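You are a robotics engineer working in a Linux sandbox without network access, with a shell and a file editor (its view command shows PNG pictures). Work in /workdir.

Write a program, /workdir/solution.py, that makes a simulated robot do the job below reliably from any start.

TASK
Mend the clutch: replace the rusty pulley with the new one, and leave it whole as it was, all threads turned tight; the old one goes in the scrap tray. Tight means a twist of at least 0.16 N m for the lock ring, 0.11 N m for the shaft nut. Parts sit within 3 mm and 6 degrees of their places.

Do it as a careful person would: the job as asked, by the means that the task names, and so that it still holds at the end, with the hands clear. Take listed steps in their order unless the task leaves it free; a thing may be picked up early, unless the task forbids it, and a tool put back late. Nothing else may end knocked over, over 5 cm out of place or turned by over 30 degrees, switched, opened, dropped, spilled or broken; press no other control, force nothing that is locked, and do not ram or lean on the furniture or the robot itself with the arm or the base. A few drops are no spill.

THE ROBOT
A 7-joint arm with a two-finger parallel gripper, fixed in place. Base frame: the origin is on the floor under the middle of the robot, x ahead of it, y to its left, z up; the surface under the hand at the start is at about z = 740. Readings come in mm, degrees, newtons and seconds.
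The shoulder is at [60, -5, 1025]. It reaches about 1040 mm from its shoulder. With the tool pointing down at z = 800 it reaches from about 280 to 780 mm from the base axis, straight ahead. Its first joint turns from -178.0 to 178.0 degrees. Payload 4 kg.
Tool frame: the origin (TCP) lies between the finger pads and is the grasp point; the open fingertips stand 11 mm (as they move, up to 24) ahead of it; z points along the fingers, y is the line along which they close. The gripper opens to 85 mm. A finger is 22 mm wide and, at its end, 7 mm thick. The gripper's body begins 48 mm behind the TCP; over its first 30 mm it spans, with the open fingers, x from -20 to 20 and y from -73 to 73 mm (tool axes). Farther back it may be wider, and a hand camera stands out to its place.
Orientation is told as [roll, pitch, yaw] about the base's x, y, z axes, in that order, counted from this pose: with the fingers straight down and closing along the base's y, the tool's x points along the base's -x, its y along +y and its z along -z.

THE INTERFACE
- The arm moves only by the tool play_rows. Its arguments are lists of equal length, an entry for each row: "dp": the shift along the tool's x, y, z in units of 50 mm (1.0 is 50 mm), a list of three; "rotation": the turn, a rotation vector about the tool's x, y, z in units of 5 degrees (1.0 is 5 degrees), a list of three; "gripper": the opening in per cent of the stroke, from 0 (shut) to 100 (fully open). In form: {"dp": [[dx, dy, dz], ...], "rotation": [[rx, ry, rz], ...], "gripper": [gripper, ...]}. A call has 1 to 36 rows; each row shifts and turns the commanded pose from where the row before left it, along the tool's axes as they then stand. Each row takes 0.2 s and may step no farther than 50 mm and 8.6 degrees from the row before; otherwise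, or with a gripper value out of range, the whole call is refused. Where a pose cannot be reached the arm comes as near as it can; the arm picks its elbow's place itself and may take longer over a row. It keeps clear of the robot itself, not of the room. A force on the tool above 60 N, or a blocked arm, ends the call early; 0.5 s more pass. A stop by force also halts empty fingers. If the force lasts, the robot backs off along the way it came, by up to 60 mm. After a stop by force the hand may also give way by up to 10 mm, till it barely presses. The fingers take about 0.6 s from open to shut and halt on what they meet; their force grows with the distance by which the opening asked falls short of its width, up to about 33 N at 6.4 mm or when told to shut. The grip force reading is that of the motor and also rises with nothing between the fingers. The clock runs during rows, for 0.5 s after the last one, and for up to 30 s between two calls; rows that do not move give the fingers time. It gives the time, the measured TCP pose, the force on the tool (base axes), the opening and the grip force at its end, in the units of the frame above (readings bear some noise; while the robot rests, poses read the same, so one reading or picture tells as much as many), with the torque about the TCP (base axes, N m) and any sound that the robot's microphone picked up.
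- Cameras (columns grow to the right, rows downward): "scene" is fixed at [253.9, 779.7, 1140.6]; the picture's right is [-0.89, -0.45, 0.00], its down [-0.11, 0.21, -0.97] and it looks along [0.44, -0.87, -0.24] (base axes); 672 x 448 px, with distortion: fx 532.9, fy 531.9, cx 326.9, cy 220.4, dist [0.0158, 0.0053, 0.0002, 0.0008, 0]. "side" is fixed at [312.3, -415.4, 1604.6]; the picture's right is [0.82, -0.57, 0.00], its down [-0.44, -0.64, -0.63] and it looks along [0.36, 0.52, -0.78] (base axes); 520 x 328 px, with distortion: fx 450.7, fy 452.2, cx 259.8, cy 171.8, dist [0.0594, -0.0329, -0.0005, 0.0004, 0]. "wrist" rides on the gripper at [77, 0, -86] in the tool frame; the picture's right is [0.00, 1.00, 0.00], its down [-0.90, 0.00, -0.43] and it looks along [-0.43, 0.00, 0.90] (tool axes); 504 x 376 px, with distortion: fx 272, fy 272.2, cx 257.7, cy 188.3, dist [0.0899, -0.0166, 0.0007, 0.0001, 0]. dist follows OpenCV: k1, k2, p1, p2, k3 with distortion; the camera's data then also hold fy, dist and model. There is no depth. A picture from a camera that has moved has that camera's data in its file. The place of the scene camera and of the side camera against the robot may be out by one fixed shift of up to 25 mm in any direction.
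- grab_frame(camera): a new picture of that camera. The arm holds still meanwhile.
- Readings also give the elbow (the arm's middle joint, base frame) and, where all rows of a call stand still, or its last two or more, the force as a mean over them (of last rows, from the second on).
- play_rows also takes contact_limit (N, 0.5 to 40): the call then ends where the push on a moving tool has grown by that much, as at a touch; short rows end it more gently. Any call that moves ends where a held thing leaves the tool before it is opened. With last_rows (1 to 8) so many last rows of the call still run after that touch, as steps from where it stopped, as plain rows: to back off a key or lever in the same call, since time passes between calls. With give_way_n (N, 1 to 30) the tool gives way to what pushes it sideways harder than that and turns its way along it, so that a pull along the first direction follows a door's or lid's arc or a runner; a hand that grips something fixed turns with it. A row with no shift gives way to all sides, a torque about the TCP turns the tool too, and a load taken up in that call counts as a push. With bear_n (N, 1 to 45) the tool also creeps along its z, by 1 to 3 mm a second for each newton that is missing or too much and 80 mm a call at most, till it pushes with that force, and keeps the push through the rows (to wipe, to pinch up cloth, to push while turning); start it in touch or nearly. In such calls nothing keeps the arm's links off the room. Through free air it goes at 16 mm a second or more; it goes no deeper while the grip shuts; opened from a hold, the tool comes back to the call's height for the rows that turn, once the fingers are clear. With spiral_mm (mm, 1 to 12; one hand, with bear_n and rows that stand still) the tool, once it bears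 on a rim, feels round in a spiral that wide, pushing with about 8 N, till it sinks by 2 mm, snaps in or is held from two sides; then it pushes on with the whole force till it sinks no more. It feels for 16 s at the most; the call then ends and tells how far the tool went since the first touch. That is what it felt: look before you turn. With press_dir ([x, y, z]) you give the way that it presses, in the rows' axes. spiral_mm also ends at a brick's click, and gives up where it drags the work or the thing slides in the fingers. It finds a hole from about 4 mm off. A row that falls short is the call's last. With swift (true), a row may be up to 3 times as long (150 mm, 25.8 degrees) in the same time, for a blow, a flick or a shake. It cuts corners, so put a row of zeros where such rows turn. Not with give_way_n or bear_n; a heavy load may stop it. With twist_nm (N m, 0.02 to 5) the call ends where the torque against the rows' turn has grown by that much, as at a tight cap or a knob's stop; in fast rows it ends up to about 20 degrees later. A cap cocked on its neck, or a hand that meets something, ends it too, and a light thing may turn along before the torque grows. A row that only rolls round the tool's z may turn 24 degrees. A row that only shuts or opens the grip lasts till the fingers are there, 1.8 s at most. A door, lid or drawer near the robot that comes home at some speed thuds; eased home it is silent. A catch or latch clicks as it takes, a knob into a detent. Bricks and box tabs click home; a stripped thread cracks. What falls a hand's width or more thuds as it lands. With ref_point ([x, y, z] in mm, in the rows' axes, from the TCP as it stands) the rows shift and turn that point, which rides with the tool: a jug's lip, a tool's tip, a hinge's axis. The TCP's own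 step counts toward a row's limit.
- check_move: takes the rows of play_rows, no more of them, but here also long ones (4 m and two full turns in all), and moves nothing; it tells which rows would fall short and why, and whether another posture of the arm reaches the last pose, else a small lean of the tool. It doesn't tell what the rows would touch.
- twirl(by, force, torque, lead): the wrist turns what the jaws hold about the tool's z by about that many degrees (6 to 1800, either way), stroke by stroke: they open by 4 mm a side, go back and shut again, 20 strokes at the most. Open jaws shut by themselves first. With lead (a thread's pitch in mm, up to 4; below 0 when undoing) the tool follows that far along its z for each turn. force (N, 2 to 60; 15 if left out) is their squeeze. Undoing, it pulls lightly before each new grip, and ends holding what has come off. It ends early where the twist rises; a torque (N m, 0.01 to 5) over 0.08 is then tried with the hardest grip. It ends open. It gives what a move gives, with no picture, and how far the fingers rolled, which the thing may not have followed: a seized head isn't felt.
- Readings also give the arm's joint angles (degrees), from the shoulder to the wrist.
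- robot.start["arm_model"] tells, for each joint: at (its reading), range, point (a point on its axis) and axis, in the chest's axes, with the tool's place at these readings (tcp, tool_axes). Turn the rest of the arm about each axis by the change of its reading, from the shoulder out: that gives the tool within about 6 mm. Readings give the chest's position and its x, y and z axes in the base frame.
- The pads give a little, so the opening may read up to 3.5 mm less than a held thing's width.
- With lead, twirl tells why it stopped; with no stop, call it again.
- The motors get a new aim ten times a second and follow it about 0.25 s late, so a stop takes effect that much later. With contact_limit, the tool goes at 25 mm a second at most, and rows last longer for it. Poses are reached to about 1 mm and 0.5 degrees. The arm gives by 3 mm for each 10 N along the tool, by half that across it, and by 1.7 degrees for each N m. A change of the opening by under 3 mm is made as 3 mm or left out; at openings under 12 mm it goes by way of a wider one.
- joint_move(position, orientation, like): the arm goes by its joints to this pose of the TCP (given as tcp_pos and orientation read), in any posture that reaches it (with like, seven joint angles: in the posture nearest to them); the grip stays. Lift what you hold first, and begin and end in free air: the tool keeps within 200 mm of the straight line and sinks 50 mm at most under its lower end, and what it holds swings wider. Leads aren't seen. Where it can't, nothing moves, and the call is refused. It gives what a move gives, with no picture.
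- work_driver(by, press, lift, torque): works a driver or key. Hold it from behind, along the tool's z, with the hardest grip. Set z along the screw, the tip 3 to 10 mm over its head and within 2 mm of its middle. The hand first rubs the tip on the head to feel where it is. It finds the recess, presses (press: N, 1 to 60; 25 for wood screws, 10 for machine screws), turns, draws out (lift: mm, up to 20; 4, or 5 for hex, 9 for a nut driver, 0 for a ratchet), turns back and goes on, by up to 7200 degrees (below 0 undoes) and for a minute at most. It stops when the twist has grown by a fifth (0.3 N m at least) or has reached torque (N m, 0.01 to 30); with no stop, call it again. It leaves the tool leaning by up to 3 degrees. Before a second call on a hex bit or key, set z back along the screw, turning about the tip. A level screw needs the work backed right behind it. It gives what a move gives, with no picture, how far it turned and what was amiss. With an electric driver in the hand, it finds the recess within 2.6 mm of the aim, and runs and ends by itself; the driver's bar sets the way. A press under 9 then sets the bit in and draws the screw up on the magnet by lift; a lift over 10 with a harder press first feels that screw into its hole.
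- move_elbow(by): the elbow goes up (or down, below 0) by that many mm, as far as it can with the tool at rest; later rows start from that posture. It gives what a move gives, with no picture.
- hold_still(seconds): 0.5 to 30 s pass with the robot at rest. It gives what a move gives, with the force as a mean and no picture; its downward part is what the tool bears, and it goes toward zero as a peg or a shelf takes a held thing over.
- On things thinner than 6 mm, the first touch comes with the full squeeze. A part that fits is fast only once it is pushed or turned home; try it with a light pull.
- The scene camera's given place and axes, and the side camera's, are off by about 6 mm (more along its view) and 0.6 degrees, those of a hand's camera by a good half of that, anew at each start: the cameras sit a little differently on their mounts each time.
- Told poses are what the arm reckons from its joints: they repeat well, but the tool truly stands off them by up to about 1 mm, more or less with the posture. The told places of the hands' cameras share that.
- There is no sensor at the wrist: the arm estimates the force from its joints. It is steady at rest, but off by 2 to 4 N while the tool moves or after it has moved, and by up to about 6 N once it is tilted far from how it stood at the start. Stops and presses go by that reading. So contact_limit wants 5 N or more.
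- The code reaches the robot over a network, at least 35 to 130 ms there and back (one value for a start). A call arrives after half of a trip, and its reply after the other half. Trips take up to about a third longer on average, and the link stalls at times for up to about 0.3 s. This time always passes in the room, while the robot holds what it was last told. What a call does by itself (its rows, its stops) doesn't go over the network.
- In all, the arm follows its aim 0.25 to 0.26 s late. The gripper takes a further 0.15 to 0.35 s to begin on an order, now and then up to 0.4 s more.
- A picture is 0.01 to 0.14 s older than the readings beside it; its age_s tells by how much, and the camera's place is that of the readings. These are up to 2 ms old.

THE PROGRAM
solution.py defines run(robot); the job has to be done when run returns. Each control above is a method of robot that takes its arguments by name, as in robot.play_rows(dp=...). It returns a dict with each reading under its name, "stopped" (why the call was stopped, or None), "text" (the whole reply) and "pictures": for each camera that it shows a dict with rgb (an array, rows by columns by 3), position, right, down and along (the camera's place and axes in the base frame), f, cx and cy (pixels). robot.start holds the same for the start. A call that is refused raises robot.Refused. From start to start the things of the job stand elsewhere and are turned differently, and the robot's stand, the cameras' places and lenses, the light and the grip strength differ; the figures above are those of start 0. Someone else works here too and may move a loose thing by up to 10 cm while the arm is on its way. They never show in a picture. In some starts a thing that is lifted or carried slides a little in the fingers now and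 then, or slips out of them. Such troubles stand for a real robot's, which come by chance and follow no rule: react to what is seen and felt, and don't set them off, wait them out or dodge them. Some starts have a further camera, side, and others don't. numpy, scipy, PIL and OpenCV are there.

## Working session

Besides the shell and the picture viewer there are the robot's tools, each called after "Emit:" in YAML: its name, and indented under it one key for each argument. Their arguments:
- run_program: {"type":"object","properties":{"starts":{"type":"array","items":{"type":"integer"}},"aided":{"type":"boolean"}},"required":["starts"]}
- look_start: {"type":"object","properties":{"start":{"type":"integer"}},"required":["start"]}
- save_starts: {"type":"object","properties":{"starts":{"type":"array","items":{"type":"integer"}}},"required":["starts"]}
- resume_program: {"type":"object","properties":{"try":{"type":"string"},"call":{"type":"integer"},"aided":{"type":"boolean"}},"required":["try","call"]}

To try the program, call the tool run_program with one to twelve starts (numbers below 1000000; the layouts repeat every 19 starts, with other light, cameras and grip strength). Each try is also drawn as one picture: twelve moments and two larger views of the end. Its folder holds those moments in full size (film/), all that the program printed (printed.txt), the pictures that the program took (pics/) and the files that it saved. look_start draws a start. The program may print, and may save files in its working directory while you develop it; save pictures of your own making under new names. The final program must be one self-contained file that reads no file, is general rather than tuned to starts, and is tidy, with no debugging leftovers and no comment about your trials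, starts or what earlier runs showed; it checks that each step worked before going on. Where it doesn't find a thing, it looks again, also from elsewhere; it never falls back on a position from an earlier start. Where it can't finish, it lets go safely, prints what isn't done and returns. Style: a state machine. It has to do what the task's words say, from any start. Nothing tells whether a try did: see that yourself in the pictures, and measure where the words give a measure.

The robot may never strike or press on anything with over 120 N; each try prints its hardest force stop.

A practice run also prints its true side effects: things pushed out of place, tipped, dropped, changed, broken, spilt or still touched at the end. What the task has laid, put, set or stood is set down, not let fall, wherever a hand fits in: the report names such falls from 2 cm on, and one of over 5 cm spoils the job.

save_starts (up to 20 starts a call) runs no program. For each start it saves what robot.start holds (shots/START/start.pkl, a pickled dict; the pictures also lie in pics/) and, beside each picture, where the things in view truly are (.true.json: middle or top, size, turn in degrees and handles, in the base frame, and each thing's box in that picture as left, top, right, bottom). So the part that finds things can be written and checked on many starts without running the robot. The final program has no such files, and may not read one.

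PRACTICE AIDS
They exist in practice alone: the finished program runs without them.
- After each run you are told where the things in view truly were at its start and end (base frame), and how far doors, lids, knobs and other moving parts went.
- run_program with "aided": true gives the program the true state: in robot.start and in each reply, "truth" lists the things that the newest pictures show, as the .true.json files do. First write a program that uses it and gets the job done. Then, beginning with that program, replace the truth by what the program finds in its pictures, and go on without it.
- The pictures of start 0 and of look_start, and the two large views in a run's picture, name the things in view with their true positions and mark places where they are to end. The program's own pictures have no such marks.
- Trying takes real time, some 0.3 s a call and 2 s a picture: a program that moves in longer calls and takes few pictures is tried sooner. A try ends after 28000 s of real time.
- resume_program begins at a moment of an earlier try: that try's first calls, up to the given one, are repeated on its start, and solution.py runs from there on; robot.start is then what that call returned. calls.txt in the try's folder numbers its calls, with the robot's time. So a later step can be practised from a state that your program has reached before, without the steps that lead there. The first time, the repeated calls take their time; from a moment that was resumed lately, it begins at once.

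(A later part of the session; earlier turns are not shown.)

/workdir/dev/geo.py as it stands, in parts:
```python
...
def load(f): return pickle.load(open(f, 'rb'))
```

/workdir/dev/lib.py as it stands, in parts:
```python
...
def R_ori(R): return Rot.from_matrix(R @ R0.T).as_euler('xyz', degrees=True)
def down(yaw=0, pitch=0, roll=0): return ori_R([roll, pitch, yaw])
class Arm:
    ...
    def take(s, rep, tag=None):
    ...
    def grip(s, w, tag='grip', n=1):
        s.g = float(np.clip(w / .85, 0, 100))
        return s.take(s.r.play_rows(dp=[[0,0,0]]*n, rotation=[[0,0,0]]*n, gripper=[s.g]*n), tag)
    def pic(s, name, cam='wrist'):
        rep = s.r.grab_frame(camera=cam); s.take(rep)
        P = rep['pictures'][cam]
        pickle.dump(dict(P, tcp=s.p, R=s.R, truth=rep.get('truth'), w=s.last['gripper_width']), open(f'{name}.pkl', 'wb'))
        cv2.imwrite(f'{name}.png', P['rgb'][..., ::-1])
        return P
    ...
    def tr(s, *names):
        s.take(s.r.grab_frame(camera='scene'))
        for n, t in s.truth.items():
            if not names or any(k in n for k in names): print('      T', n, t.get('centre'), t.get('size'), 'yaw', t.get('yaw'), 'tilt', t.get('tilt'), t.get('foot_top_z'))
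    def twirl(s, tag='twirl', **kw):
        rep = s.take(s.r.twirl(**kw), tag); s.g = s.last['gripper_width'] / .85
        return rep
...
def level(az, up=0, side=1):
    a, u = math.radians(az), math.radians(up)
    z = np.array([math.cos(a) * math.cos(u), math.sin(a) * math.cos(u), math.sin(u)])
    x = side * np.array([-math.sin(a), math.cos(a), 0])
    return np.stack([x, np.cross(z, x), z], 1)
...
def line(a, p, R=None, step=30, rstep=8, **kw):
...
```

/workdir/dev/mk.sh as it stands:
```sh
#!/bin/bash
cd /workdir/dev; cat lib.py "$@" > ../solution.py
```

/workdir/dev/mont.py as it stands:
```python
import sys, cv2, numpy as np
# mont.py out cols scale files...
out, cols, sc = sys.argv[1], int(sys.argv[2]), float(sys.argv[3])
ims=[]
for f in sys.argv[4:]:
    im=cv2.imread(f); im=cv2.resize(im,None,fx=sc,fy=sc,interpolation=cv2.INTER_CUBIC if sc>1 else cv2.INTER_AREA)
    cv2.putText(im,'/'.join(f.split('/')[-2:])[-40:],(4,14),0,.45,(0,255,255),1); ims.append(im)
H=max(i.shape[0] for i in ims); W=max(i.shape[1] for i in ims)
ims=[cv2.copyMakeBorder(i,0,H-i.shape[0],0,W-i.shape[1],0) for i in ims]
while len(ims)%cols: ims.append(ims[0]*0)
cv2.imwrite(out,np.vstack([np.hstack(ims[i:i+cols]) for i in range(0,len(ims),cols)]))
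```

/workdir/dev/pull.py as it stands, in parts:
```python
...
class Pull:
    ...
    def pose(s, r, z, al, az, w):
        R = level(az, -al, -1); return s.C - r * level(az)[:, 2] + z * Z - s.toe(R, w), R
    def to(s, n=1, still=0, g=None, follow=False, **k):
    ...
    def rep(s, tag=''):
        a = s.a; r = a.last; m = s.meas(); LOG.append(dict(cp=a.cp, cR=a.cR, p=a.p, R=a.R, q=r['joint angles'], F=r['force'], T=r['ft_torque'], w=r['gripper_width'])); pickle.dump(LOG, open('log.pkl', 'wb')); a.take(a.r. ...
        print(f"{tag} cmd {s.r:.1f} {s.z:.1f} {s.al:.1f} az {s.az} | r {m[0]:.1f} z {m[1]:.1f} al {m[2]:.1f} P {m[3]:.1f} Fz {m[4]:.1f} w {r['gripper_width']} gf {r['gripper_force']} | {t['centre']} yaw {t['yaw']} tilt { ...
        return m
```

```bash
cd /workdir/dev; cat > e23.py <<'EOF'
def run(robot):
    a = Arm(robot)
    C = np.array([661, 30.5, 0.]); AZ = 68; u = level(AZ)[:, 2]
    S = Pull(a, C, AZ); S.name = 'new pulley'; to = S.to
    S.r, S.z, S.al, S.w = 37.2, 871.1, -1, 26; a.cp, a.cR = S.pose(S.r, S.z, S.al, S.az, S.w); a.g = 0
    S.P0, S.F0 = -2.4, 1.8
    S.rep('start')
    to(3, 1, z=876, al=0); S.rep('ease')
    to(2, 2, w=34, follow=True); S.rep('open')
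    to(6, 1, r=43.5); S.rep('out')
    for z in (872, 868, 864, 860, 857.5):
        to(4, 0, z=z); S.rep()
    a.pic('a0')
    to(6, 0, r=52); S.rep('away')
    to(3, 0, r=70); S.rep('away'); a.pic('a1')
    line(a, a.cp + [0, 0, 110]); line(a, [600, 0, 1010], down(158)); line(a, [560, 200, 950], down(180), w=60)
    a.tr('ring', 'nut', 'plate', 'pulley', 'compressor')
    n = np.array(a.truth['lock ring']['centre']) * [1, 1, 0]
    line(a, n + [0, 0, 810], still=1); a.pic('b0')
    line(a, n + [0, 0, 775], step=8, still=2); a.grip(0, n=3)
    line(a, n + [0, 0, 790], step=4); line(a, n + [0, 0, 980]); a.tr('ring')
    c = np.array(a.truth['new pulley']['centre']) * [1, 1, 0]
    line(a, c + [0, 0, 980]); line(a, c + [0, 0, 950], still=2, tag='over'); a.pic('b1'); a.tr('ring')
    line(a, c + [0, 0, 918], step=5, still=2, tag='near'); a.tr('ring')
    line(a, c + [0, 0, 903], step=1, contact_limit=5, tag='touch'); a.tr('ring'); a.pic('b2')
    a.twirl(by=360, force=20, lead=1.5, torque=.2); a.tr('ring', 'compressor')
    a.twirl(by=1800, force=20, lead=1.5, torque=.2); a.tr('ring', 'compressor'); a.pic('b3')
EOF
./mk.sh pull.py e23.py
```

```text
(no output)
```

Emit:
resume_program:
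  try: "026_start0"
  call: 243
  aided: true

```text
start 0: the program ran to its end; ended at 704 s after 48 calls; force stops 0; side effects: ac body is still touched; picture: runs/027_start0/film.png
truly, at the start (base frame, mm): new pulley middle [725.0, 283.0, 762.0], turned 34.0 degrees; drive plate middle [661.0, 30.0, 893.0], turned -90.0 degrees; shaft nut middle [661.0, 30.0, 911.0], turned -90.0 degrees; rusty pulley middle [661.0, 30.0, 866.0], turned -90.0 degrees; scrap tray top [681.0, -185.0, 753.0], turned -90.0 degrees
truly, at the end (base frame, mm): new pulley middle [661.0, 31.0, 866.0], turned -92.0 degrees; drive plate middle [480.0, -90.0, 760.0], turned -90.0 degrees; lock ring middle [661.0, 31.0, 886.0], turned -111.0 degrees; shaft nut middle [561.0, 151.0, 753.0], turned 30.0 degrees; rusty pulley middle [691.0, -170.0, 766.0], turned -112.0 degrees; small compressor middle [661.0, 31.0, 833.0], turned -90.0 degrees; clutch repair board middle [646.0, 31.0, 744.0], turned -90.0 degrees; clutch leaflet middle [911.0, 30.0, 873.0], turned -90.0 degrees; scrap tray middle [681.0, -184.0, 763.0], turned -90.0 degrees
0, 31.0, 866.0] yaw -92.0 tilt 0 [853.0, 879.0] None
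away cmd 70.0 857.5 0.0 az 68 | r 70.1 z 857.7 al 0.0 P 1.2 Fz -0.2 w 33.4 gf 0.0 | [661.0, 31.0, 866.0] yaw -92.0 tilt 0 [853.0, 879.0] None
      T new pulley [661.0, 31.0, 866.0] [96.0, 96.0, 26.0] yaw -92.0 tilt 0 [853.0, 879.0]
      T drive plate [480.0, -90.0, 760.0] [95.0, 95.0, 27.0] yaw -90.0 tilt 8 [740.0, 780.0]
      T lock ring [540.0, 221.0, 753.0] [42.0, 42.0, 9.0] yaw 90.0 tilt 0 [749.0, 758.0]
      T shaft nut [561.0, 151.0, 753.0] [18.0, 18.0, 9.0] yaw 30.0 tilt 0 [749.0, 758.0]
      T rusty pulley [691.0, -170.0, 766.0] [96.0, 96.0, 26.0] yaw -112.0 tilt 0 [753.0, 779.0]
      T small compressor [661.0, 31.0, 833.0] [150.0, 130.0, 168.0] yaw -90.0 tilt 0 [749.0, 916.0]
[grip] t=626.9 p=[539.0, 221.1, 775.9] o=[0.1, -0.1, -179.8] F=[1.3, -2.2, 3.6] T=[0.1, 0.28, -0.07] w=42.2 gf=33.1 stop=None
      T lock ring [539.0, 221.0, 958.0] [42.0, 42.0, 9.0] yaw 90.0 tilt 0 [953.0, 962.0]
[over] t=633.5 p=[660.2, 32.3, 949.8] o=[0.0, -0.1, -179.9] F=[0.7, -0.4, 1.0] T=[0.03, 0.19, 0.17] w=42.2 gf=32.9 stop=None
      T lock ring [661.0, 33.0, 928.0] [42.0, 42.0, 9.0] yaw 90.0 tilt 0 [923.0, 933.0]
[near] t=636.0 p=[660.4, 32.3, 917.6] o=[0.0, -0.1, -179.8] F=[-1.4, -0.7, 1.0] T=[0.19, -0.06, 0.3] w=42.2 gf=32.3 stop=None
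      T lock ring [661.0, 33.0, 896.0] [42.0, 42.0, 9.0] yaw 90.0 tilt 0 [891.0, 900.0]
[touch] t=638.6 p=[660.0, 30.3, 910.3] o=[0.1, 0.0, -179.9] F=[1.2, -3.3, 2.6] T=[0.06, 0.05, 0.26] w=42.2 gf=33.0 stop=stopped in row 10: the force on the tool changed by as much as was asked; the commanded pose now lies on the row's line, as far along as the tool got
      T lock ring [661.0, 31.0, 888.0] [42.0, 42.0, 9.0] yaw 91.0 tilt 0 [884.0, 893.0]
[twirl] t=671.9 p=[660.4, 30.3, 909.5] o=[-0.1, -0.2, -180.0] F=[2.7, -3.1, 1.6] T=[0.4, 0.47, 0.06] w=61.6 gf=0.1 stop=None
      > fingers rolled: 360.0
      > strokes: 4
      T lock ring [661.0, 31.0, 887.0] [42.0, 42.0, 9.0] yaw 91.0 tilt 0 [882.0, 891.0]
      T small compressor [661.0, 31.0, 833.0] [150.0, 130.0, 168.0] yaw -90.0 tilt 0 [749.0, 916.0]
[twirl] t=704.0 p=[661.1, 30.0, 913.6] o=[-0.5, 0.1, 159.8] F=[0.7, -0.7, 3.4] T=[0.05, -0.09, 0.11] w=12.2 gf=32.8 stop=the grip shut on nothing
      > fingers rolled: 183.0
      > strokes: 3
      T lock ring [661.0, 31.0, 886.0] [42.0, 42.0, 9.0] yaw -111.0 tilt 0 [881.0, 890.0]
      T small compressor [661.0, 31.0, 833.0] [150.0, 130.0, 168.0] yaw -90.0 tilt 0 [749.0, 916.0]
```

```bash
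cd /workdir; head -14 runs/027_start0/printed.txt | cut -c1-260; cd runs/027_start0; python3 ../../dev/mont.py /tmp/m.png 3 .8 a0.png a1.png b0.png b1.png b2.png b3.png
```

```text
start cmd 37.2 871.1 -1.0 az 68 | r 37.1 z 876.3 al -1.1 P 2.5 Fz 10.4 w 25.5 gf 32.8 | [661.0, 30.0, 890.0] yaw -92.0 tilt 0 [877.0, 903.0] None
ease cmd 37.2 876.0 0.0 az 68 | r 37.0 z 876.2 al 0.3 P 0.4 Fz 4.5 w 25.5 gf 32.9 | [661.0, 31.0, 889.0] yaw -92.0 tilt 1 [875.0, 903.0] None
open cmd 37.2 876.0 0.0 az 68 | r 37.2 z 875.8 al -0.1 P 2.2 Fz 2.1 w 33.1 gf 0.1 | [661.0, 31.0, 887.0] yaw -92.0 tilt 4 [870.0, 904.0] None
out cmd 43.5 876.0 0.0 az 68 | r 37.7 z 875.9 al -0.6 P -6.9 Fz 1.4 w 33.1 gf 0.1 | [661.0, 31.0, 887.0] yaw -92.0 tilt 4 [870.0, 904.0] None
 cmd 43.5 872.0 0.0 az 68 | r 43.6 z 872.1 al -0.1 P 2.3 Fz -1.1 w 33.4 gf 0.1 | [661.0, 31.0, 884.0] yaw -92.0 tilt 3 [868.0, 900.0] None
 cmd 43.5 868.0 0.0 az 68 | r 43.0 z 868.4 al -0.1 P 0.4 Fz -1.8 w 33.4 gf 0.0 | [661.0, 31.0, 884.0] yaw -92.0 tilt 3 [868.0, 900.0] None
 cmd 43.5 864.0 0.0 az 68 | r 43.9 z 861.9 al 0.0 P 0.5 Fz -4.6 w 33.8 gf 1.0 | [661.0, 31.0, 874.0] yaw -92.0 tilt 2 [860.0, 889.0] None
 cmd 43.5 860.0 0.0 az 68 | r 43.7 z 860.2 al 0.0 P 0.1 Fz -1.9 w 33.8 gf 0.4 | [661.0, 31.0, 873.0] yaw -92.0 tilt 1 [859.0, 887.0] None
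 cmd 43.5 857.5 0.0 az 68 | r 43.6 z 855.8 al 0.1 P -0.4 Fz -3.2 w 34.6 gf 1.9 | [661.0, 31.0, 869.0] yaw -92.0 tilt 1 [855.0, 883.0] None
away cmd 52.0 857.5 0.0 az 68 | r 51.9 z 858.0 al -0.1 P 0.3 Fz 0.1 w 33.4 gf 0.1 | [661.0, 31.0, 866.0] yaw -92.0 tilt 0 [853.0, 879.0] None
away cmd 70.0 857.5 0.0 az 68 | r 70.1 z 857.7 al 0.0 P 1.2 Fz -0.2 w 33.4 gf 0.0 | [661.0, 31.0, 866.0] yaw -92.0 tilt 0 [853.0, 879.0] None
      T new pulley [661.0, 31.0, 866.0] [96.0, 96.0, 26.0] yaw -92.0 tilt 0 [853.0, 879.0]
      T drive plate [480.0, -90.0, 760.0] [95.0, 95.0, 27.0] yaw -90.0 tilt 8 [740.0, 780.0]
      T lock ring [540.0, 221.0, 753.0] [42.0, 42.0, 9.0] yaw 90.0 tilt 0 [749.0, 758.0]
```

View /tmp/m.png

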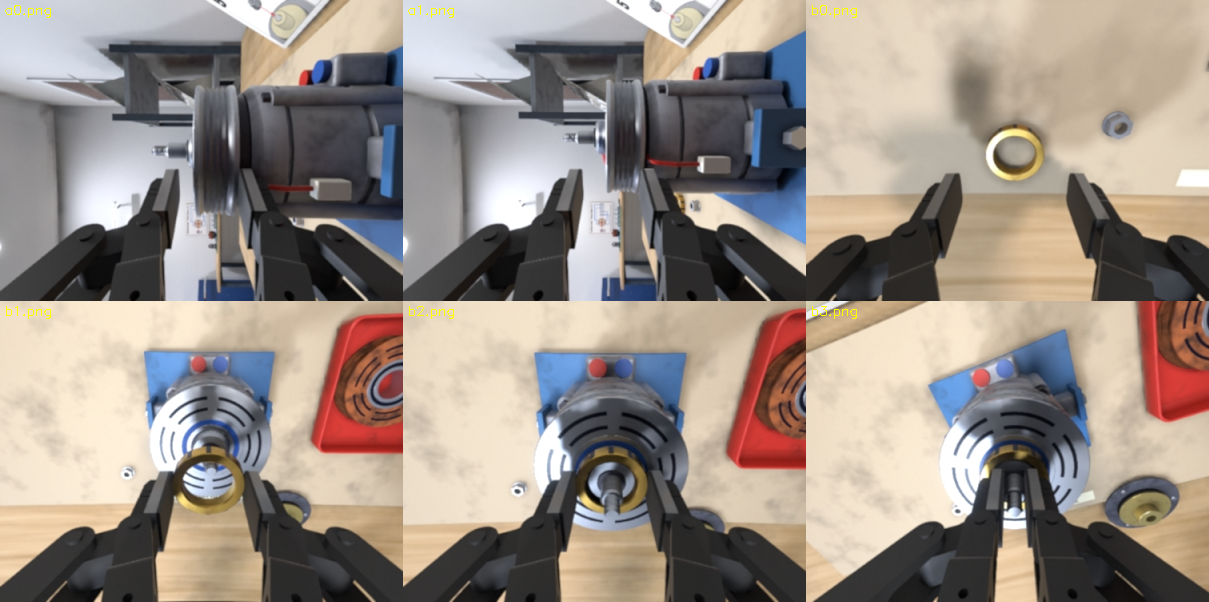

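```bash
cd /workdir; tail -12 runs/027_start0/calls.txt; cd dev; cat > e24.py <<'EOF'
def run(robot):
    a = Arm(robot); a.cp, a.cR = a.p, a.R
    C = np.array([661, 30.5, 0.])
    line(a, C + [0, 0, 903.5], down(180), step=4, w=56, still=2, tag='lower')
    for k in range(4):
        r = a.twirl(by=720, force=20, lead=.2, torque=.2); a.tr('ring', 'compressor')
        print(r['text'][:1500])
        if r['stopped']: break
    a.pic('b3')
    a.cp, a.cR = a.p, a.R
    line(a, C + [0, 0, 1000], w=50); line(a, [480, -90, 1000], down(180))
    a.tr('plate')
    R = down(180)
    line(a, [480, -90, 850], R, still=1); a.pic('c0')
EOF
./mk.sh pull.py e24.py
```

```text
280 633.6 s grab_frame
281 633.6 s grab_frame
282 636.0 s play_rows
283 636.0 s grab_frame
284 638.6 s play_rows
285 638.6 s grab_frame
286 638.7 s grab_frame
287 671.9 s twirl
288 671.9 s grab_frame
289 704.0 s twirl
290 704.0 s grab_frame
291 704.0 s grab_frame
```

Emit:
resume_program:
  try: "027_start0"
  call: 288
  aided: true

```text
start 0: the program ran to its end; ended at 739 s after 9 calls; force stops 0; side effects: none; picture: runs/028_start0/film.png
truly, at the start (base frame, mm): new pulley middle [725.0, 283.0, 762.0], turned 34.0 degrees; drive plate middle [661.0, 30.0, 893.0], turned -90.0 degrees; shaft nut middle [661.0, 30.0, 911.0], turned -90.0 degrees; rusty pulley middle [661.0, 30.0, 866.0], turned -90.0 degrees; scrap tray top [681.0, -185.0, 753.0], turned -90.0 degrees
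truly, at the end (base frame, mm): new pulley middle [661.0, 31.0, 866.0], turned -92.0 degrees; drive plate middle [480.0, -90.0, 760.0], turned -90.0 degrees; lock ring middle [661.0, 31.0, 884.0], turned 101.0 degrees; shaft nut middle [561.0, 151.0, 753.0], turned 30.0 degrees; rusty pulley middle [691.0, -170.0, 766.0], turned -112.0 degrees; scrap tray top [681.0, -184.0, 753.0], turned -90.0 degrees; small compressor middle [661.0, 31.0, 833.0], turned -90.0 degrees; clutch repair board middle [646.0, 31.0, 744.0], turned -90.0 degrees; scrap tray middle [681.0, -184.0, 763.0], turned -90.0 degrees; clutch leaflet middle [911.0, 30.0, 873.0], turned -90.0 degrees
[lower] t=673.3 p=[660.4, 30.2, 903.9] o=[-0.1, -0.2, -180.0] F=[1.0, -1.6, 3.3] T=[0.17, 0.24, 0.0] w=55.5 gf=0.1 stop=None
[twirl] t=732.2 p=[660.6, 30.0, 902.1] o=[-0.5, 0.4, 69.4] F=[1.2, 0.0, 1.6] T=[-0.07, 0.13, 0.05] w=61.9 gf=0.0 stop=the twist at the wrist rose to the torque asked for
      > fingers rolled: 671.0
      > strokes: 6
      T lock ring [661.0, 31.0, 884.0] [42.0, 42.0, 9.0] yaw 101.0 tilt 0 [879.0, 888.0]
      T small compressor [661.0, 31.0, 833.0] [150.0, 130.0, 168.0] yaw -90.0 tilt 0 [749.0, 916.0]
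time_s: 732.2
tcp_pos: [660.6, 30.0, 902.1]
orientation: [-0.5, 0.4, 69.4]
force: [1.2, 0.0, 1.6]
mean force: [1.27, -0.06, 1.5]
ft_torque: [-0.07, 0.13, 0.05]
gripper_width: 61.9
gripper_force: 0.0
joint angles: [13.7, 47.0, 22.9, 64.0, -16.9, 71.7, -103.0]
elbow: [361.9, 68.0, 1309.9]
chest position: [0.1, -0.0, 1024.8]
chest axes: [[1.0, 0.0, 0.0], [0.0, 1.0, 0.0], [0.0, 0.0, 1.0]]
fingers rolled: 671.0
strokes: 6
stopped: the twist at the wrist rose to the torque asked for
      T drive plate [480.0, -90.0, 760.0] [95.0, 95.0, 27.0] yaw -90.0 tilt 8 [740.0, 780.0]
```

```bash
cd /workdir; cat runs/028_start0/printed.txt | cut -c1-300
```

```text
[lower] t=673.3 p=[660.4, 30.2, 903.9] o=[-0.1, -0.2, -180.0] F=[1.0, -1.6, 3.3] T=[0.17, 0.24, 0.0] w=55.5 gf=0.1 stop=None
[twirl] t=732.2 p=[660.6, 30.0, 902.1] o=[-0.5, 0.4, 69.4] F=[1.2, 0.0, 1.6] T=[-0.07, 0.13, 0.05] w=61.9 gf=0.0 stop=the twist at the wrist rose to the torque asked for
      > fingers rolled: 671.0
      > strokes: 6
      T lock ring [661.0, 31.0, 884.0] [42.0, 42.0, 9.0] yaw 101.0 tilt 0 [879.0, 888.0]
      T small compressor [661.0, 31.0, 833.0] [150.0, 130.0, 168.0] yaw -90.0 tilt 0 [749.0, 916.0]
time_s: 732.2
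tcp_pos: [660.6, 30.0, 902.1]
orientation: [-0.5, 0.4, 69.4]
force: [1.2, 0.0, 1.6]
mean force: [1.27, -0.06, 1.5]
ft_torque: [-0.07, 0.13, 0.05]
gripper_width: 61.9
gripper_force: 0.0
joint angles: [13.7, 47.0, 22.9, 64.0, -16.9, 71.7, -103.0]
elbow: [361.9, 68.0, 1309.9]
chest position: [0.1, -0.0, 1024.8]
chest axes: [[1.0, 0.0, 0.0], [0.0, 1.0, 0.0], [0.0, 0.0, 1.0]]
fingers rolled: 671.0
strokes: 6
stopped: the twist at the wrist rose to the torque asked for
      T drive plate [480.0, -90.0, 760.0] [95.0, 95.0, 27.0] yaw -90.0 tilt 8 [740.0, 780.0]
```

```bash
cd /workdir; tail -9 runs/028_start0/calls.txt; cd dev; cat > e25.py <<'EOF'
def run(robot):
    a = Arm(robot); a.cp, a.cR = a.p, a.R
    C = np.array([661, 30.5, 0.])
    line(a, C + [0, 0, 902.5], down(200), step=4, w=56, still=2, tag='lower')
    a.grip(0, n=3)
    y = 200
    for k in range(14):
        y -= 2 if k < 10 else 5
        r = line(a, a.cp, down(y), still=2)
        a.take(robot.grab_frame(camera='scene')); t = a.truth['lock ring']
        print(y, r['orientation'], r['ft_torque'], r['gripper_width'], t['yaw'], a.truth['small compressor']['yaw'], [l for l in r['text'].split('\n') if 'sound' in l or 'heard' in l])
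    a.grip(56, n=3)
    print(line(a, a.cp, still=3)['ft_torque'])
    a.cp, a.cR = a.p, a.R
    line(a, C + [0, 0, 1000], w=50); line(a, [480, -90, 1000], down(180))
    R = down(180)
    line(a, [480, -90, 850], R, still=1); a.pic('c0'); a.pic('c1', 'scene')
    print(a.truth['drive plate'])
EOF
./mk.sh pull.py e25.py
```

```text
289 673.3 s play_rows
290 732.2 s twirl
291 732.2 s grab_frame
292 732.3 s grab_frame
293 733.7 s play_rows
294 737.0 s play_rows
295 737.1 s grab_frame
296 738.8 s play_rows
297 738.9 s grab_frame
```

Emit:
resume_program:
  try: "028_start0"
  call: 290
  aided: true

```text
start 0: the program ran to its end; ended at 763 s after 37 calls; force stops 0; side effects: none; picture: runs/029_start0/film.png
truly, at the start (base frame, mm): new pulley middle [725.0, 283.0, 762.0], turned 34.0 degrees; drive plate middle [661.0, 30.0, 893.0], turned -90.0 degrees; shaft nut middle [661.0, 30.0, 911.0], turned -90.0 degrees; rusty pulley middle [661.0, 30.0, 866.0], turned -90.0 degrees; scrap tray top [681.0, -185.0, 753.0], turned -90.0 degrees
truly, at the end (base frame, mm): new pulley middle [661.0, 31.0, 866.0], turned -92.0 degrees; drive plate middle [480.0, -90.0, 760.0], turned -90.0 degrees; lock ring middle [661.0, 31.0, 884.0], turned 90.0 degrees; shaft nut middle [561.0, 151.0, 753.0], turned 30.0 degrees; rusty pulley middle [691.0, -170.0, 766.0], turned -112.0 degrees; scrap tray top [681.0, -184.0, 753.0], turned -90.0 degrees; small compressor middle [661.0, 31.0, 833.0], turned -90.0 degrees; clutch repair board middle [646.0, 31.0, 744.0], turned -90.0 degrees; scrap tray middle [681.0, -184.0, 763.0], turned -90.0 degrees; clutch leaflet middle [911.0, 30.0, 873.0], turned -90.0 degrees
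[lower] t=736.5 p=[660.7, 30.2, 901.8] o=[0.2, -0.1, -160.1] F=[1.0, -1.5, 1.4] T=[0.26, 0.16, 0.14] w=55.9 gf=0.0 stop=None
[grip] t=738.1 p=[660.7, 30.1, 901.8] o=[0.2, -0.1, -160.1] F=[1.1, -1.5, 1.3] T=[0.26, 0.17, 0.11] w=41.4 gf=32.5 stop=None
198 [0.2, -0.1, -161.1] [0.34, 0.17, 0.33] 41.4 100.0 -90.0 []
196 [0.2, -0.1, -163.1] [0.36, 0.12, 0.3] 41.4 98.0 -90.0 []
194 [0.2, -0.1, -165.4] [0.24, -0.01, 0.31] 41.4 96.0 -90.0 []
192 [0.2, -0.1, -167.4] [-0.03, 0.09, 0.34] 41.4 94.0 -90.0 []
190 [0.2, -0.1, -169.4] [0.0, 0.13, 0.32] 41.4 91.0 -90.0 []
188 [0.2, -0.1, -171.1] [0.09, 0.03, 0.65] 41.4 90.0 -90.0 []
186 [0.2, -0.1, -172.9] [-0.02, 0.0, 0.65] 41.4 90.0 -90.0 []
184 [0.1, -0.1, -174.9] [-0.14, 0.02, 0.67] 41.4 90.0 -90.0 []
182 [0.1, -0.1, -177.0] [0.02, 0.26, 0.56] 42.2 90.0 -90.0 []
180 [0.1, -0.1, -179.4] [-0.08, 0.28, 0.53] 42.2 90.0 -90.0 []
175 [0.0, -0.1, 175.5] [-0.09, 0.16, 0.35] 41.4 90.0 -90.0 []
170 [0.0, -0.1, 170.5] [-0.05, 0.19, 0.37] 41.0 90.0 -90.0 []
165 [-0.1, -0.2, 165.7] [-0.06, 0.48, 0.54] 40.3 90.0 -90.0 []
160 [-0.1, -0.1, 161.3] [-0.11, 0.37, 0.78] 41.0 90.0 -90.0 []
[grip] t=756.5 p=[660.6, 30.3, 901.5] o=[-0.1, -0.1, 160.3] F=[2.1, 0.2, 1.5] T=[0.02, 0.44, 0.12] w=56.2 gf=0.0 stop=None
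[-0.01, 0.41, 0.13]
{'name': 'drive plate', 'centre': [480.0, -90.0, 760.0], 'size': [95.0, 95.0, 27.0], 'yaw': -90.0, 'tilt': 8, 'foot_top_z': [740.0, 780.0]}
```

```bash
cd /workdir; cat runs/029_start0/printed.txt | cut -c1-400
```

```text
[lower] t=736.5 p=[660.7, 30.2, 901.8] o=[0.2, -0.1, -160.1] F=[1.0, -1.5, 1.4] T=[0.26, 0.16, 0.14] w=55.9 gf=0.0 stop=None
[grip] t=738.1 p=[660.7, 30.1, 901.8] o=[0.2, -0.1, -160.1] F=[1.1, -1.5, 1.3] T=[0.26, 0.17, 0.11] w=41.4 gf=32.5 stop=None
198 [0.2, -0.1, -161.1] [0.34, 0.17, 0.33] 41.4 100.0 -90.0 []
196 [0.2, -0.1, -163.1] [0.36, 0.12, 0.3] 41.4 98.0 -90.0 []
194 [0.2, -0.1, -165.4] [0.24, -0.01, 0.31] 41.4 96.0 -90.0 []
192 [0.2, -0.1, -167.4] [-0.03, 0.09, 0.34] 41.4 94.0 -90.0 []
190 [0.2, -0.1, -169.4] [0.0, 0.13, 0.32] 41.4 91.0 -90.0 []
188 [0.2, -0.1, -171.1] [0.09, 0.03, 0.65] 41.4 90.0 -90.0 []
186 [0.2, -0.1, -172.9] [-0.02, 0.0, 0.65] 41.4 90.0 -90.0 []
184 [0.1, -0.1, -174.9] [-0.14, 0.02, 0.67] 41.4 90.0 -90.0 []
182 [0.1, -0.1, -177.0] [0.02, 0.26, 0.56] 42.2 90.0 -90.0 []
180 [0.1, -0.1, -179.4] [-0.08, 0.28, 0.53] 42.2 90.0 -90.0 []
175 [0.0, -0.1, 175.5] [-0.09, 0.16, 0.35] 41.4 90.0 -90.0 []
170 [0.0, -0.1, 170.5] [-0.05, 0.19, 0.37] 41.0 90.0 -90.0 []
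165 [-0.1, -0.2, 165.7] [-0.06, 0.48, 0.54] 40.3 90.0 -90.0 []
160 [-0.1, -0.1, 161.3] [-0.11, 0.37, 0.78] 41.0 90.0 -90.0 []
[grip] t=756.5 p=[660.6, 30.3, 901.5] o=[-0.1, -0.1, 160.3] F=[2.1, 0.2, 1.5] T=[0.02, 0.44, 0.12] w=56.2 gf=0.0 stop=None
[-0.01, 0.41, 0.13]
{'name': 'drive plate', 'centre': [480.0, -90.0, 760.0], 'size': [95.0, 95.0, 27.0], 'yaw': -90.0, 'tilt': 8, 'foot_top_z': [740.0, 780.0]}
```

```bash
cd /workdir/runs/029_start0; python3 ../../dev/mont.py /tmp/m.png 2 1.2 c0.png c1.png; tail -5 calls.txt; python3 -c "
import pickle;P=pickle.load(open('c0.pkl','rb'));print({k:v for k,v in P.items() if k not in('rgb','truth')})"
```

```text
323 759.2 s play_rows
324 761.5 s play_rows
325 763.3 s play_rows
326 763.3 s grab_frame
327 763.4 s grab_frame
{'position': array([556.2, -88.7, 937.6]), 'right': array([-7.e-03, -1.e+00, -3.e-04]), 'down': array([-0.9028,  0.0062,  0.43  ]), 'along': array([-0.43  ,  0.0033, -0.9028]), 'f': 272.0, 'cx': 257.7, 'cy': 188.3, 'fy': 272.2, 'dist': array([ 0.0899, -0.0166,  0.0007,  0.0001,  0.    ]), 'model': 'radial', 'age_s': 0.084, 'tcp': array([479.8, -89. , 850.9]), 'R': array([[ 9.99984769e-01, -5.23596383e-03,  1.74530444e-03],
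       [-5.23595586e-03, -9.99986292e-01, -9.13847620e-06],
       [ 1.74532837e-03,  0.00000000e+00, -9.99998477e-01]]), 'w': 50.5}
```

View /tmp/m.png

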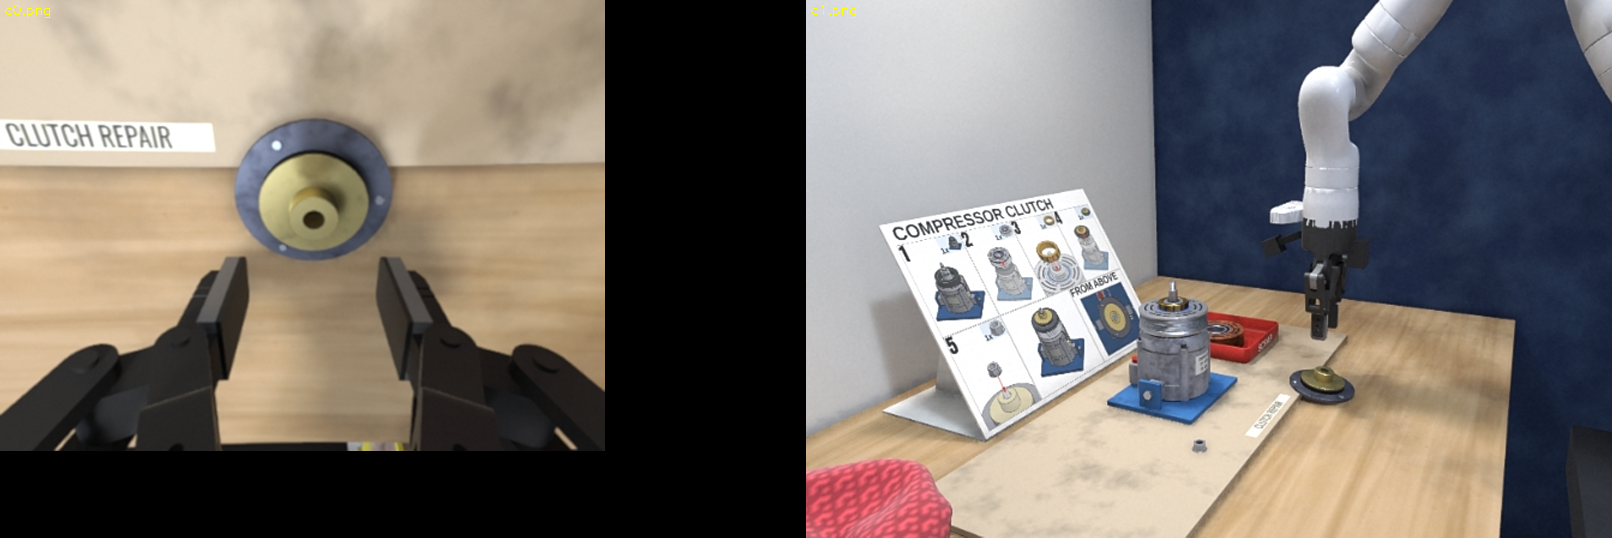

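```bash
cd /workdir/dev; cat > e26.py <<'EOF'
def run(robot):
    a = Arm(robot); a.cp, a.cR = a.p, a.R
    C = np.array([661, 30.5, 0.])
    R = Rot.from_euler('y', -8, degrees=True).as_matrix() @ down(180)
    g = np.array([474.8, -90, 783.8])
    line(a, g - 30 * R[:, 2], R, w=50); line(a, g, step=8, still=2); a.grip(0, n=3)
    line(a, g + [0, 0, 15], step=4); line(a, g + [0, 0, 210], down(180)); a.tr('plate')
    line(a, C + [0, 0, 994]); line(a, C + [0, 0, 962], still=2, tag='over'); a.tr('plate'); a.pic('a0')
    for k in range(3):
        line(a, C + [0, 0, 912], step=2, contact_limit=6, tag='touch'); a.tr('plate', 'compr')
        if a.p[2] < 921: break
        r = a.take(robot.play_rows(dp=[[0,0,0]]*4, rotation=[[0,0,0]]*4, gripper=[0]*4, bear_n=8, spiral_mm=3), 'spiral'); a.cp, a.cR = a.p, a.R; a.tr('plate', 'compr')
    a.grip(45, n=3); line(a, C + [0, 0, 990]); a.tr('plate', 'nut'); a.pic('a1')
    n = np.array(a.truth['shaft nut']['centre']) * [1, 1, 0]
    line(a, n + [0, 0, 990]); line(a, n + [0, 0, 815], w=36, still=1); a.pic('b0')
    line(a, n + [0, 0, 777], step=8, still=2); a.grip(0, n=3)
    line(a, n + [0, 0, 790], step=4); line(a, n + [0, 0, 980]); a.tr('nut')
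    line(a, C + [0, 0, 980]); line(a, C + [0, 0, 950], step=8, still=2, tag='over'); a.pic('b1'); a.tr('nut')
    line(a, C + [0, 0, 934], step=1, contact_limit=5, tag='touch'); a.tr('nut'); a.pic('b2')
    a.twirl(by=360, force=15, lead=1.25, torque=.15); a.tr('nut', 'compressor', 'plate')
EOF
./mk.sh pull.py e26.py
```

```text
(no output)
```

Emit:
resume_program:
  try: "029_start0"
  call: 327
  aided: true

```text
start 0: the program ran to its end; ended at 835 s after 37 calls; force stops 0; side effects: none; picture: runs/030_start0/film.png
truly, at the start (base frame, mm): new pulley middle [725.0, 283.0, 762.0], turned 34.0 degrees; drive plate middle [661.0, 30.0, 893.0], turned -90.0 degrees; shaft nut middle [661.0, 30.0, 911.0], turned -90.0 degrees; rusty pulley middle [661.0, 30.0, 866.0], turned -90.0 degrees; scrap tray top [681.0, -185.0, 753.0], turned -90.0 degrees
truly, at the end (base frame, mm): new pulley middle [661.0, 31.0, 866.0], turned -92.0 degrees; drive plate middle [661.0, 31.0, 893.0], turned -90.0 degrees; lock ring middle [661.0, 31.0, 884.0], turned 90.0 degrees; shaft nut middle [661.0, 31.0, 917.0], turned 30.0 degrees; rusty pulley middle [691.0, -170.0, 766.0], turned -112.0 degrees; scrap tray top [681.0, -184.0, 753.0], turned -90.0 degrees; small compressor middle [661.0, 31.0, 833.0], turned -90.0 degrees; clutch repair board middle [646.0, 31.0, 744.0], turned -90.0 degrees; clutch leaflet middle [911.0, 30.0, 873.0], turned -90.0 degrees; scrap tray middle [681.0, -184.0, 763.0], turned -90.0 degrees
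.0]
[spiral] t=782.6 p=[658.8, 30.3, 917.0] o=[0.0, 0.8, -180.0] F=[2.0, -0.1, 1.2] T=[-0.03, 0.37, 0.13] w=28.1 gf=32.9 stop=stopped in row 4: it sank and bears again, or is held from two sides; the commanded pose is now the measured one
      > the tool went since the first touch: [-1.6, -0.4, -13.3]
      T drive plate [661.0, 31.0, 893.0] [95.0, 95.0, 27.0] yaw -90.0 tilt 0 [879.0, 907.0]
      T small compressor [661.0, 31.0, 833.0] [150.0, 130.0, 168.0] yaw -90.0 tilt 0 [749.0, 916.0]
[touch] t=783.9 p=[659.1, 30.4, 917.0] o=[0.0, 0.7, -180.0] F=[0.1, 0.1, 0.5] T=[-0.08, 0.28, 0.17] w=28.1 gf=32.8 stop=stopped in row 3: the force on the tool changed by as much as was asked; the commanded pose now lies on the row's line, as far along as the tool got
      T drive plate [661.0, 31.0, 893.0] [95.0, 95.0, 27.0] yaw -90.0 tilt 0 [879.0, 907.0]
      T small compressor [661.0, 31.0, 833.0] [150.0, 130.0, 168.0] yaw -90.0 tilt 0 [749.0, 916.0]
[grip] t=785.5 p=[659.2, 30.4, 916.9] o=[0.0, 0.7, -180.0] F=[0.6, 0.1, 2.1] T=[-0.09, 0.27, 0.14] w=45.6 gf=0.2 stop=None
      T drive plate [661.0, 31.0, 893.0] [95.0, 95.0, 27.0] yaw -90.0 tilt 0 [880.0, 907.0]
      T shaft nut [561.0, 151.0, 753.0] [18.0, 18.0, 9.0] yaw 30.0 tilt 0 [749.0, 758.0]
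[grip] t=794.0 p=[561.1, 150.5, 775.9] o=[0.1, 0.8, -180.0] F=[0.9, -0.5, 2.7] T=[-0.11, 0.12, 0.0] w=14.1 gf=33.1 stop=None
      T shaft nut [560.0, 152.0, 957.0] [18.0, 18.0, 9.0] yaw 30.0 tilt 0 [952.0, 961.0]
[over] t=801.0 p=[659.9, 30.1, 948.9] o=[0.0, 0.8, -180.0] F=[1.7, -0.9, 0.6] T=[0.1, 0.49, -0.06] w=14.1 gf=32.8 stop=None
      T shaft nut [660.0, 30.0, 927.0] [18.0, 18.0, 9.0] yaw 30.0 tilt 0 [922.0, 931.0]
[touch] t=803.7 p=[661.0, 30.2, 940.9] o=[0.1, 0.8, -180.0] F=[-0.1, -1.0, 3.8] T=[0.16, 0.13, -0.03] w=14.1 gf=33.3 stop=stopped in row 10: the force on the tool changed by as much as was asked; the commanded pose now lies on the row's line, as far along as the tool got
      T shaft nut [661.0, 31.0, 919.0] [18.0, 18.0, 9.0] yaw 30.0 tilt 0 [914.0, 923.0]
[twirl] t=835.2 p=[660.5, 30.2, 940.4] o=[-0.3, 1.2, 179.6] F=[1.6, -0.6, 1.7] T=[0.04, 0.33, 0.05] w=22.0 gf=0.1 stop=None
      > fingers rolled: 360.0
      > strokes: 4
      T drive plate [661.0, 31.0, 893.0] [95.0, 95.0, 27.0] yaw -90.0 tilt 0 [880.0, 907.0]
      T shaft nut [661.0, 31.0, 917.0] [18.0, 18.0, 9.0] yaw 30.0 tilt 0 [913.0, 922.0]
      T small compressor [661.0, 31.0, 833.0] [150.0, 130.0, 168.0] yaw -90.0 tilt 0 [749.0, 916.0]
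```

```bash
cd /workdir; head -c 2500 runs/030_start0/printed.txt | cut -c1-300; tail -3 runs/030_start0/calls.txt
```

```text
[grip] t=767.9 p=[474.2, -89.9, 783.6] o=[-0.1, 7.7, -179.8] F=[1.1, 1.7, 2.0] T=[-0.39, 0.22, 0.09] w=28.1 gf=33.2 stop=None
      T drive plate [477.0, -90.0, 970.0] [95.0, 95.0, 27.0] yaw -90.0 tilt 0 [957.0, 984.0]
[over] t=774.7 p=[661.0, 31.7, 961.4] o=[0.1, -0.2, 180.0] F=[1.3, 1.3, -3.5] T=[-0.32, 0.27, 0.22] w=28.1 gf=32.7 stop=None
      T drive plate [663.0, 32.0, 937.0] [95.0, 95.0, 27.0] yaw -90.0 tilt 0 [924.0, 951.0]
[touch] t=778.8 p=[660.6, 30.8, 930.9] o=[0.1, -0.2, 180.0] F=[1.0, 0.7, 0.7] T=[-0.29, 0.32, 0.07] w=28.1 gf=32.7 stop=stopped in row 17: the force on the tool changed by as much as was asked; the commanded pose now lies on the row's line, as far along as the tool got
      T drive plate [662.0, 31.0, 907.0] [95.0, 95.0, 27.0] yaw -90.0 tilt 0 [893.0, 921.0]
      T small compressor [661.0, 31.0, 833.0] [150.0, 130.0, 168.0] yaw -90.0 tilt 0 [749.0, 916.0]
[spiral] t=782.6 p=[658.8, 30.3, 917.0] o=[0.0, 0.8, -180.0] F=[2.0, -0.1, 1.2] T=[-0.03, 0.37, 0.13] w=28.1 gf=32.9 stop=stopped in row 4: it sank and bears again, or is held from two sides; the commanded pose is now the measured one
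      > the tool went since the first touch: [-1.6, -0.4, -13.3]
      T drive plate [661.0, 31.0, 893.0] [95.0, 95.0, 27.0] yaw -90.0 tilt 0 [879.0, 907.0]
      T small compressor [661.0, 31.0, 833.0] [150.0, 130.0, 168.0] yaw -90.0 tilt 0 [749.0, 916.0]
[touch] t=783.9 p=[659.1, 30.4, 917.0] o=[0.0, 0.7, -180.0] F=[0.1, 0.1, 0.5] T=[-0.08, 0.28, 0.17] w=28.1 gf=32.8 stop=stopped in row 3: the force on the tool changed by as much as was asked; the commanded pose now lies on the row's line, as far along as the tool got
      T drive plate [661.0, 31.0, 893.0] [95.0, 95.0, 27.0] yaw -90.0 tilt 0 [879.0, 907.0]
      T small compressor [661.0, 31.0, 833.0] [150.0, 130.0, 168.0] yaw -90.0 tilt 0 [749.0, 916.0]
[grip] t=785.5 p=[659.2, 30.4, 916.9] o=[0.0, 0.7, -180.0] F=[0.6, 0.1, 2.1] T=[-0.09, 0.27, 0.14] w=45.6 gf=0.2 stop=None
      T drive plate [661.0, 31.0, 893.0] [95.0, 95.0, 27.0] yaw -90.0 tilt 0 [880.0, 907.0]
      T shaft nut [561.0, 151.0, 753.0] [18.0, 18.0, 9.0] yaw 30.0 tilt 0 [749.0, 758.0]
[grip] t=794.0 p=[561.1, 150.5, 775.9] o=[0.1, 0.8, -180.0] F=[0.9, -0.5, 2.7] T=[-0.11, 0.12, 0.0] w=14.1 gf=33.1 stop=None
      T shaft nut [560.0, 152.0, 957.0] [18.0, 18.0, 9.0] yaw 30.0 tilt 0 [952.0, 961.0]
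[over] t=801.0 p=[659.9, 30.1, 948.9] o=[0.0, 0.8, -180.0] F=[1.7, -0.9, 0.6] T=[0.1, 0.49, -0.06] w=14.1 gf=32.8 stop=None
      T
362 803.8 s grab_frame
363 835.2 s twirl
364 835.3 s grab_frame
```

```bash
cd /workdir/dev; cat > e27.py <<'EOF'
def run(robot):
    a = Arm(robot); a.cp, a.cR = a.p, a.R
    C = np.array([661, 30.5, 0.])
    for k in range(8):
        line(a, C + [0, 0, 939 - 2.2 * k], down(R_ori(a.R)[2]), step=4, w=23, still=1, tag='lower')
        r = a.twirl(by=720, force=15, lead=1.25, torque=.15); a.tr('nut', 'plate'); a.cp, a.cR = a.p, a.R
        if r['stopped']: break
    y = R_ori(a.R)[2] % 360
    while y < 170: y += 60
    line(a, C + [0, 0, 933], down(y), step=4, w=24, still=2, tag='lower')
    a.grip(0, n=3)
    for k in range(16):
        y -= 2 if k < 12 else 4
        r = line(a, a.cp, down(y), still=2)
        a.take(robot.grab_frame(camera='scene')); t = a.truth['shaft nut']
        print(round(y), r['orientation'], r['ft_torque'], r['gripper_width'], t['yaw'], t['foot_top_z'], a.truth['drive plate']['yaw'], [l for l in r['text'].split('\n') if 'sound' in l or 'heard' in l])
    a.grip(30, n=3)
    print(line(a, a.cp, still=3)['ft_torque'])
EOF
./mk.sh pull.py e27.py
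```

```text
(no output)
```

Emit:
resume_program:
  try: "030_start0"
  call: 364
  aided: true

```text
start 0: the program ran to its end; ended at 1017 s after 45 calls; force stops 0; side effects: none; picture: runs/031_start0/film.png
truly, at the start (base frame, mm): new pulley middle [725.0, 283.0, 762.0], turned 34.0 degrees; drive plate middle [661.0, 30.0, 893.0], turned -90.0 degrees; shaft nut middle [661.0, 30.0, 911.0], turned -90.0 degrees; rusty pulley middle [661.0, 30.0, 866.0], turned -90.0 degrees; scrap tray top [681.0, -185.0, 753.0], turned -90.0 degrees
truly, at the end (base frame, mm): new pulley middle [661.0, 31.0, 866.0], turned -92.0 degrees; drive plate middle [661.0, 31.0, 893.0], turned -91.0 degrees; lock ring middle [661.0, 31.0, 884.0], turned 90.0 degrees; shaft nut middle [661.0, 31.0, 911.0], turned 16.0 degrees; rusty pulley middle [691.0, -170.0, 766.0], turned -112.0 degrees; scrap tray top [681.0, -184.0, 753.0], turned -90.0 degrees; small compressor middle [661.0, 31.0, 833.0], turned -90.0 degrees; clutch repair board middle [646.0, 31.0, 744.0], turned -90.0 degrees; clutch leaflet middle [911.0, 30.0, 873.0], turned -90.0 degrees; scrap tray middle [681.0, -184.0, 763.0], turned -90.0 degrees
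top=None
[twirl] t=953.0 p=[660.7, 30.4, 935.1] o=[-0.3, -0.5, 178.9] F=[0.3, -1.1, 2.9] T=[0.03, 0.17, -0.04] w=22.0 gf=0.0 stop=None
      > fingers rolled: 720.0
      > strokes: 6
      T drive plate [661.0, 31.0, 893.0] [95.0, 95.0, 27.0] yaw -90.0 tilt 0 [880.0, 907.0]
      T shaft nut [661.0, 31.0, 912.0] [18.0, 18.0, 9.0] yaw 29.0 tilt 0 [908.0, 917.0]
[lower] t=954.0 p=[661.5, 30.4, 934.5] o=[-0.1, 0.1, 178.9] F=[-0.2, -1.0, 1.6] T=[-0.05, 0.0, 0.06] w=22.0 gf=0.0 stop=None
[twirl] t=992.3 p=[661.3, 30.3, 933.3] o=[0.0, 0.3, 172.7] F=[1.2, -0.4, 1.5] T=[-0.17, 0.27, 0.14] w=22.0 gf=0.0 stop=the twist at the wrist rose to the torque asked for
      > fingers rolled: 364.0
      > strokes: 5
      T drive plate [661.0, 31.0, 893.0] [95.0, 95.0, 27.0] yaw -90.0 tilt 0 [880.0, 907.0]
      T shaft nut [661.0, 31.0, 911.0] [18.0, 18.0, 9.0] yaw 22.0 tilt 0 [907.0, 916.0]
[lower] t=993.5 p=[661.3, 30.3, 933.3] o=[0.0, 0.3, 172.7] F=[1.2, -0.4, 1.4] T=[-0.17, 0.28, 0.14] w=25.1 gf=0.0 stop=None
[grip] t=995.0 p=[661.3, 30.3, 933.4] o=[0.0, 0.3, 172.7] F=[1.1, -0.3, 1.6] T=[-0.16, 0.27, 0.14] w=14.1 gf=32.7 stop=None
171 [0.1, 0.1, 170.8] [-0.36, -0.02, 0.17] 14.1 22.0 [907.0, 916.0] -90.0 []
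169 [0.0, 0.1, 169.1] [-0.31, -0.07, 0.28] 14.4 22.0 [907.0, 916.0] -90.0 []
167 [0.0, 0.1, 166.9] [-0.21, 0.15, 0.25] 14.4 20.0 [907.0, 916.0] -90.0 []
165 [0.0, 0.2, 165.1] [-0.28, 0.03, 0.38] 14.4 19.0 [907.0, 916.0] -90.0 []
163 [0.1, 0.2, 163.0] [-0.45, 0.06, 0.28] 14.4 17.0 [907.0, 916.0] -90.0 []
161 [0.1, 0.2, 161.2] [-0.42, -0.2, 0.25] 14.8 17.0 [907.0, 916.0] -91.0 []
159 [0.1, 0.3, 158.9] [-0.45, 0.04, 0.2] 14.8 17.0 [907.0, 916.0] -91.0 []
157 [0.0, 0.1, 157.0] [-0.37, 0.04, 0.17] 15.2 16.0 [907.0, 916.0] -91.0 []
155 [0.0, 0.1, 155.0] [-0.16, 0.18, 0.21] 15.2 16.0 [907.0, 916.0] -91.0 []
153 [0.0, 0.1, 153.0] [-0.12, -0.09, 0.08] 15.6 16.0 [907.0, 916.0] -91.0 []
151 [0.0, 0.3, 151.0] [-0.23, 0.0, 0.05] 15.6 16.0 [907.0, 916.0] -91.0 []
149 [-0.1, 0.0, 148.9] [0.07, 0.12, 0.08] 15.6 16.0 [907.0, 916.0] -91.0 []
145 [-0.1, 0.0, 144.6] [-0.2, 0.7, 0.18] 16.0 16.0 [907.0, 916.0] -91.0 []
141 [-0.1, 0.0, 140.7] [-0.42, 0.25, 0.16] 16.0 16.0 [907.0, 916.0] -91.0 []
137 [-0.1, 0.0, 136.7] [-0.19, 0.19, 0.04] 16.0 16.0 [907.0, 916.0] -91.0 []
133 [-0.2, 0.1, 132.5] [-0.06, 0.08, -0.04] 16.0 16.0 [907.0, 916.0] -91.0 []
[grip] t=1015.9 p=[661.0, 30.2, 933.4] o=[-0.2, 0.1, 132.5] F=[0.3, -1.4, 2.5] T=[0.1, 0.06, -0.1] w=30.0 gf=0.1 stop=None
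[0.12, 0.05, -0.09]
```

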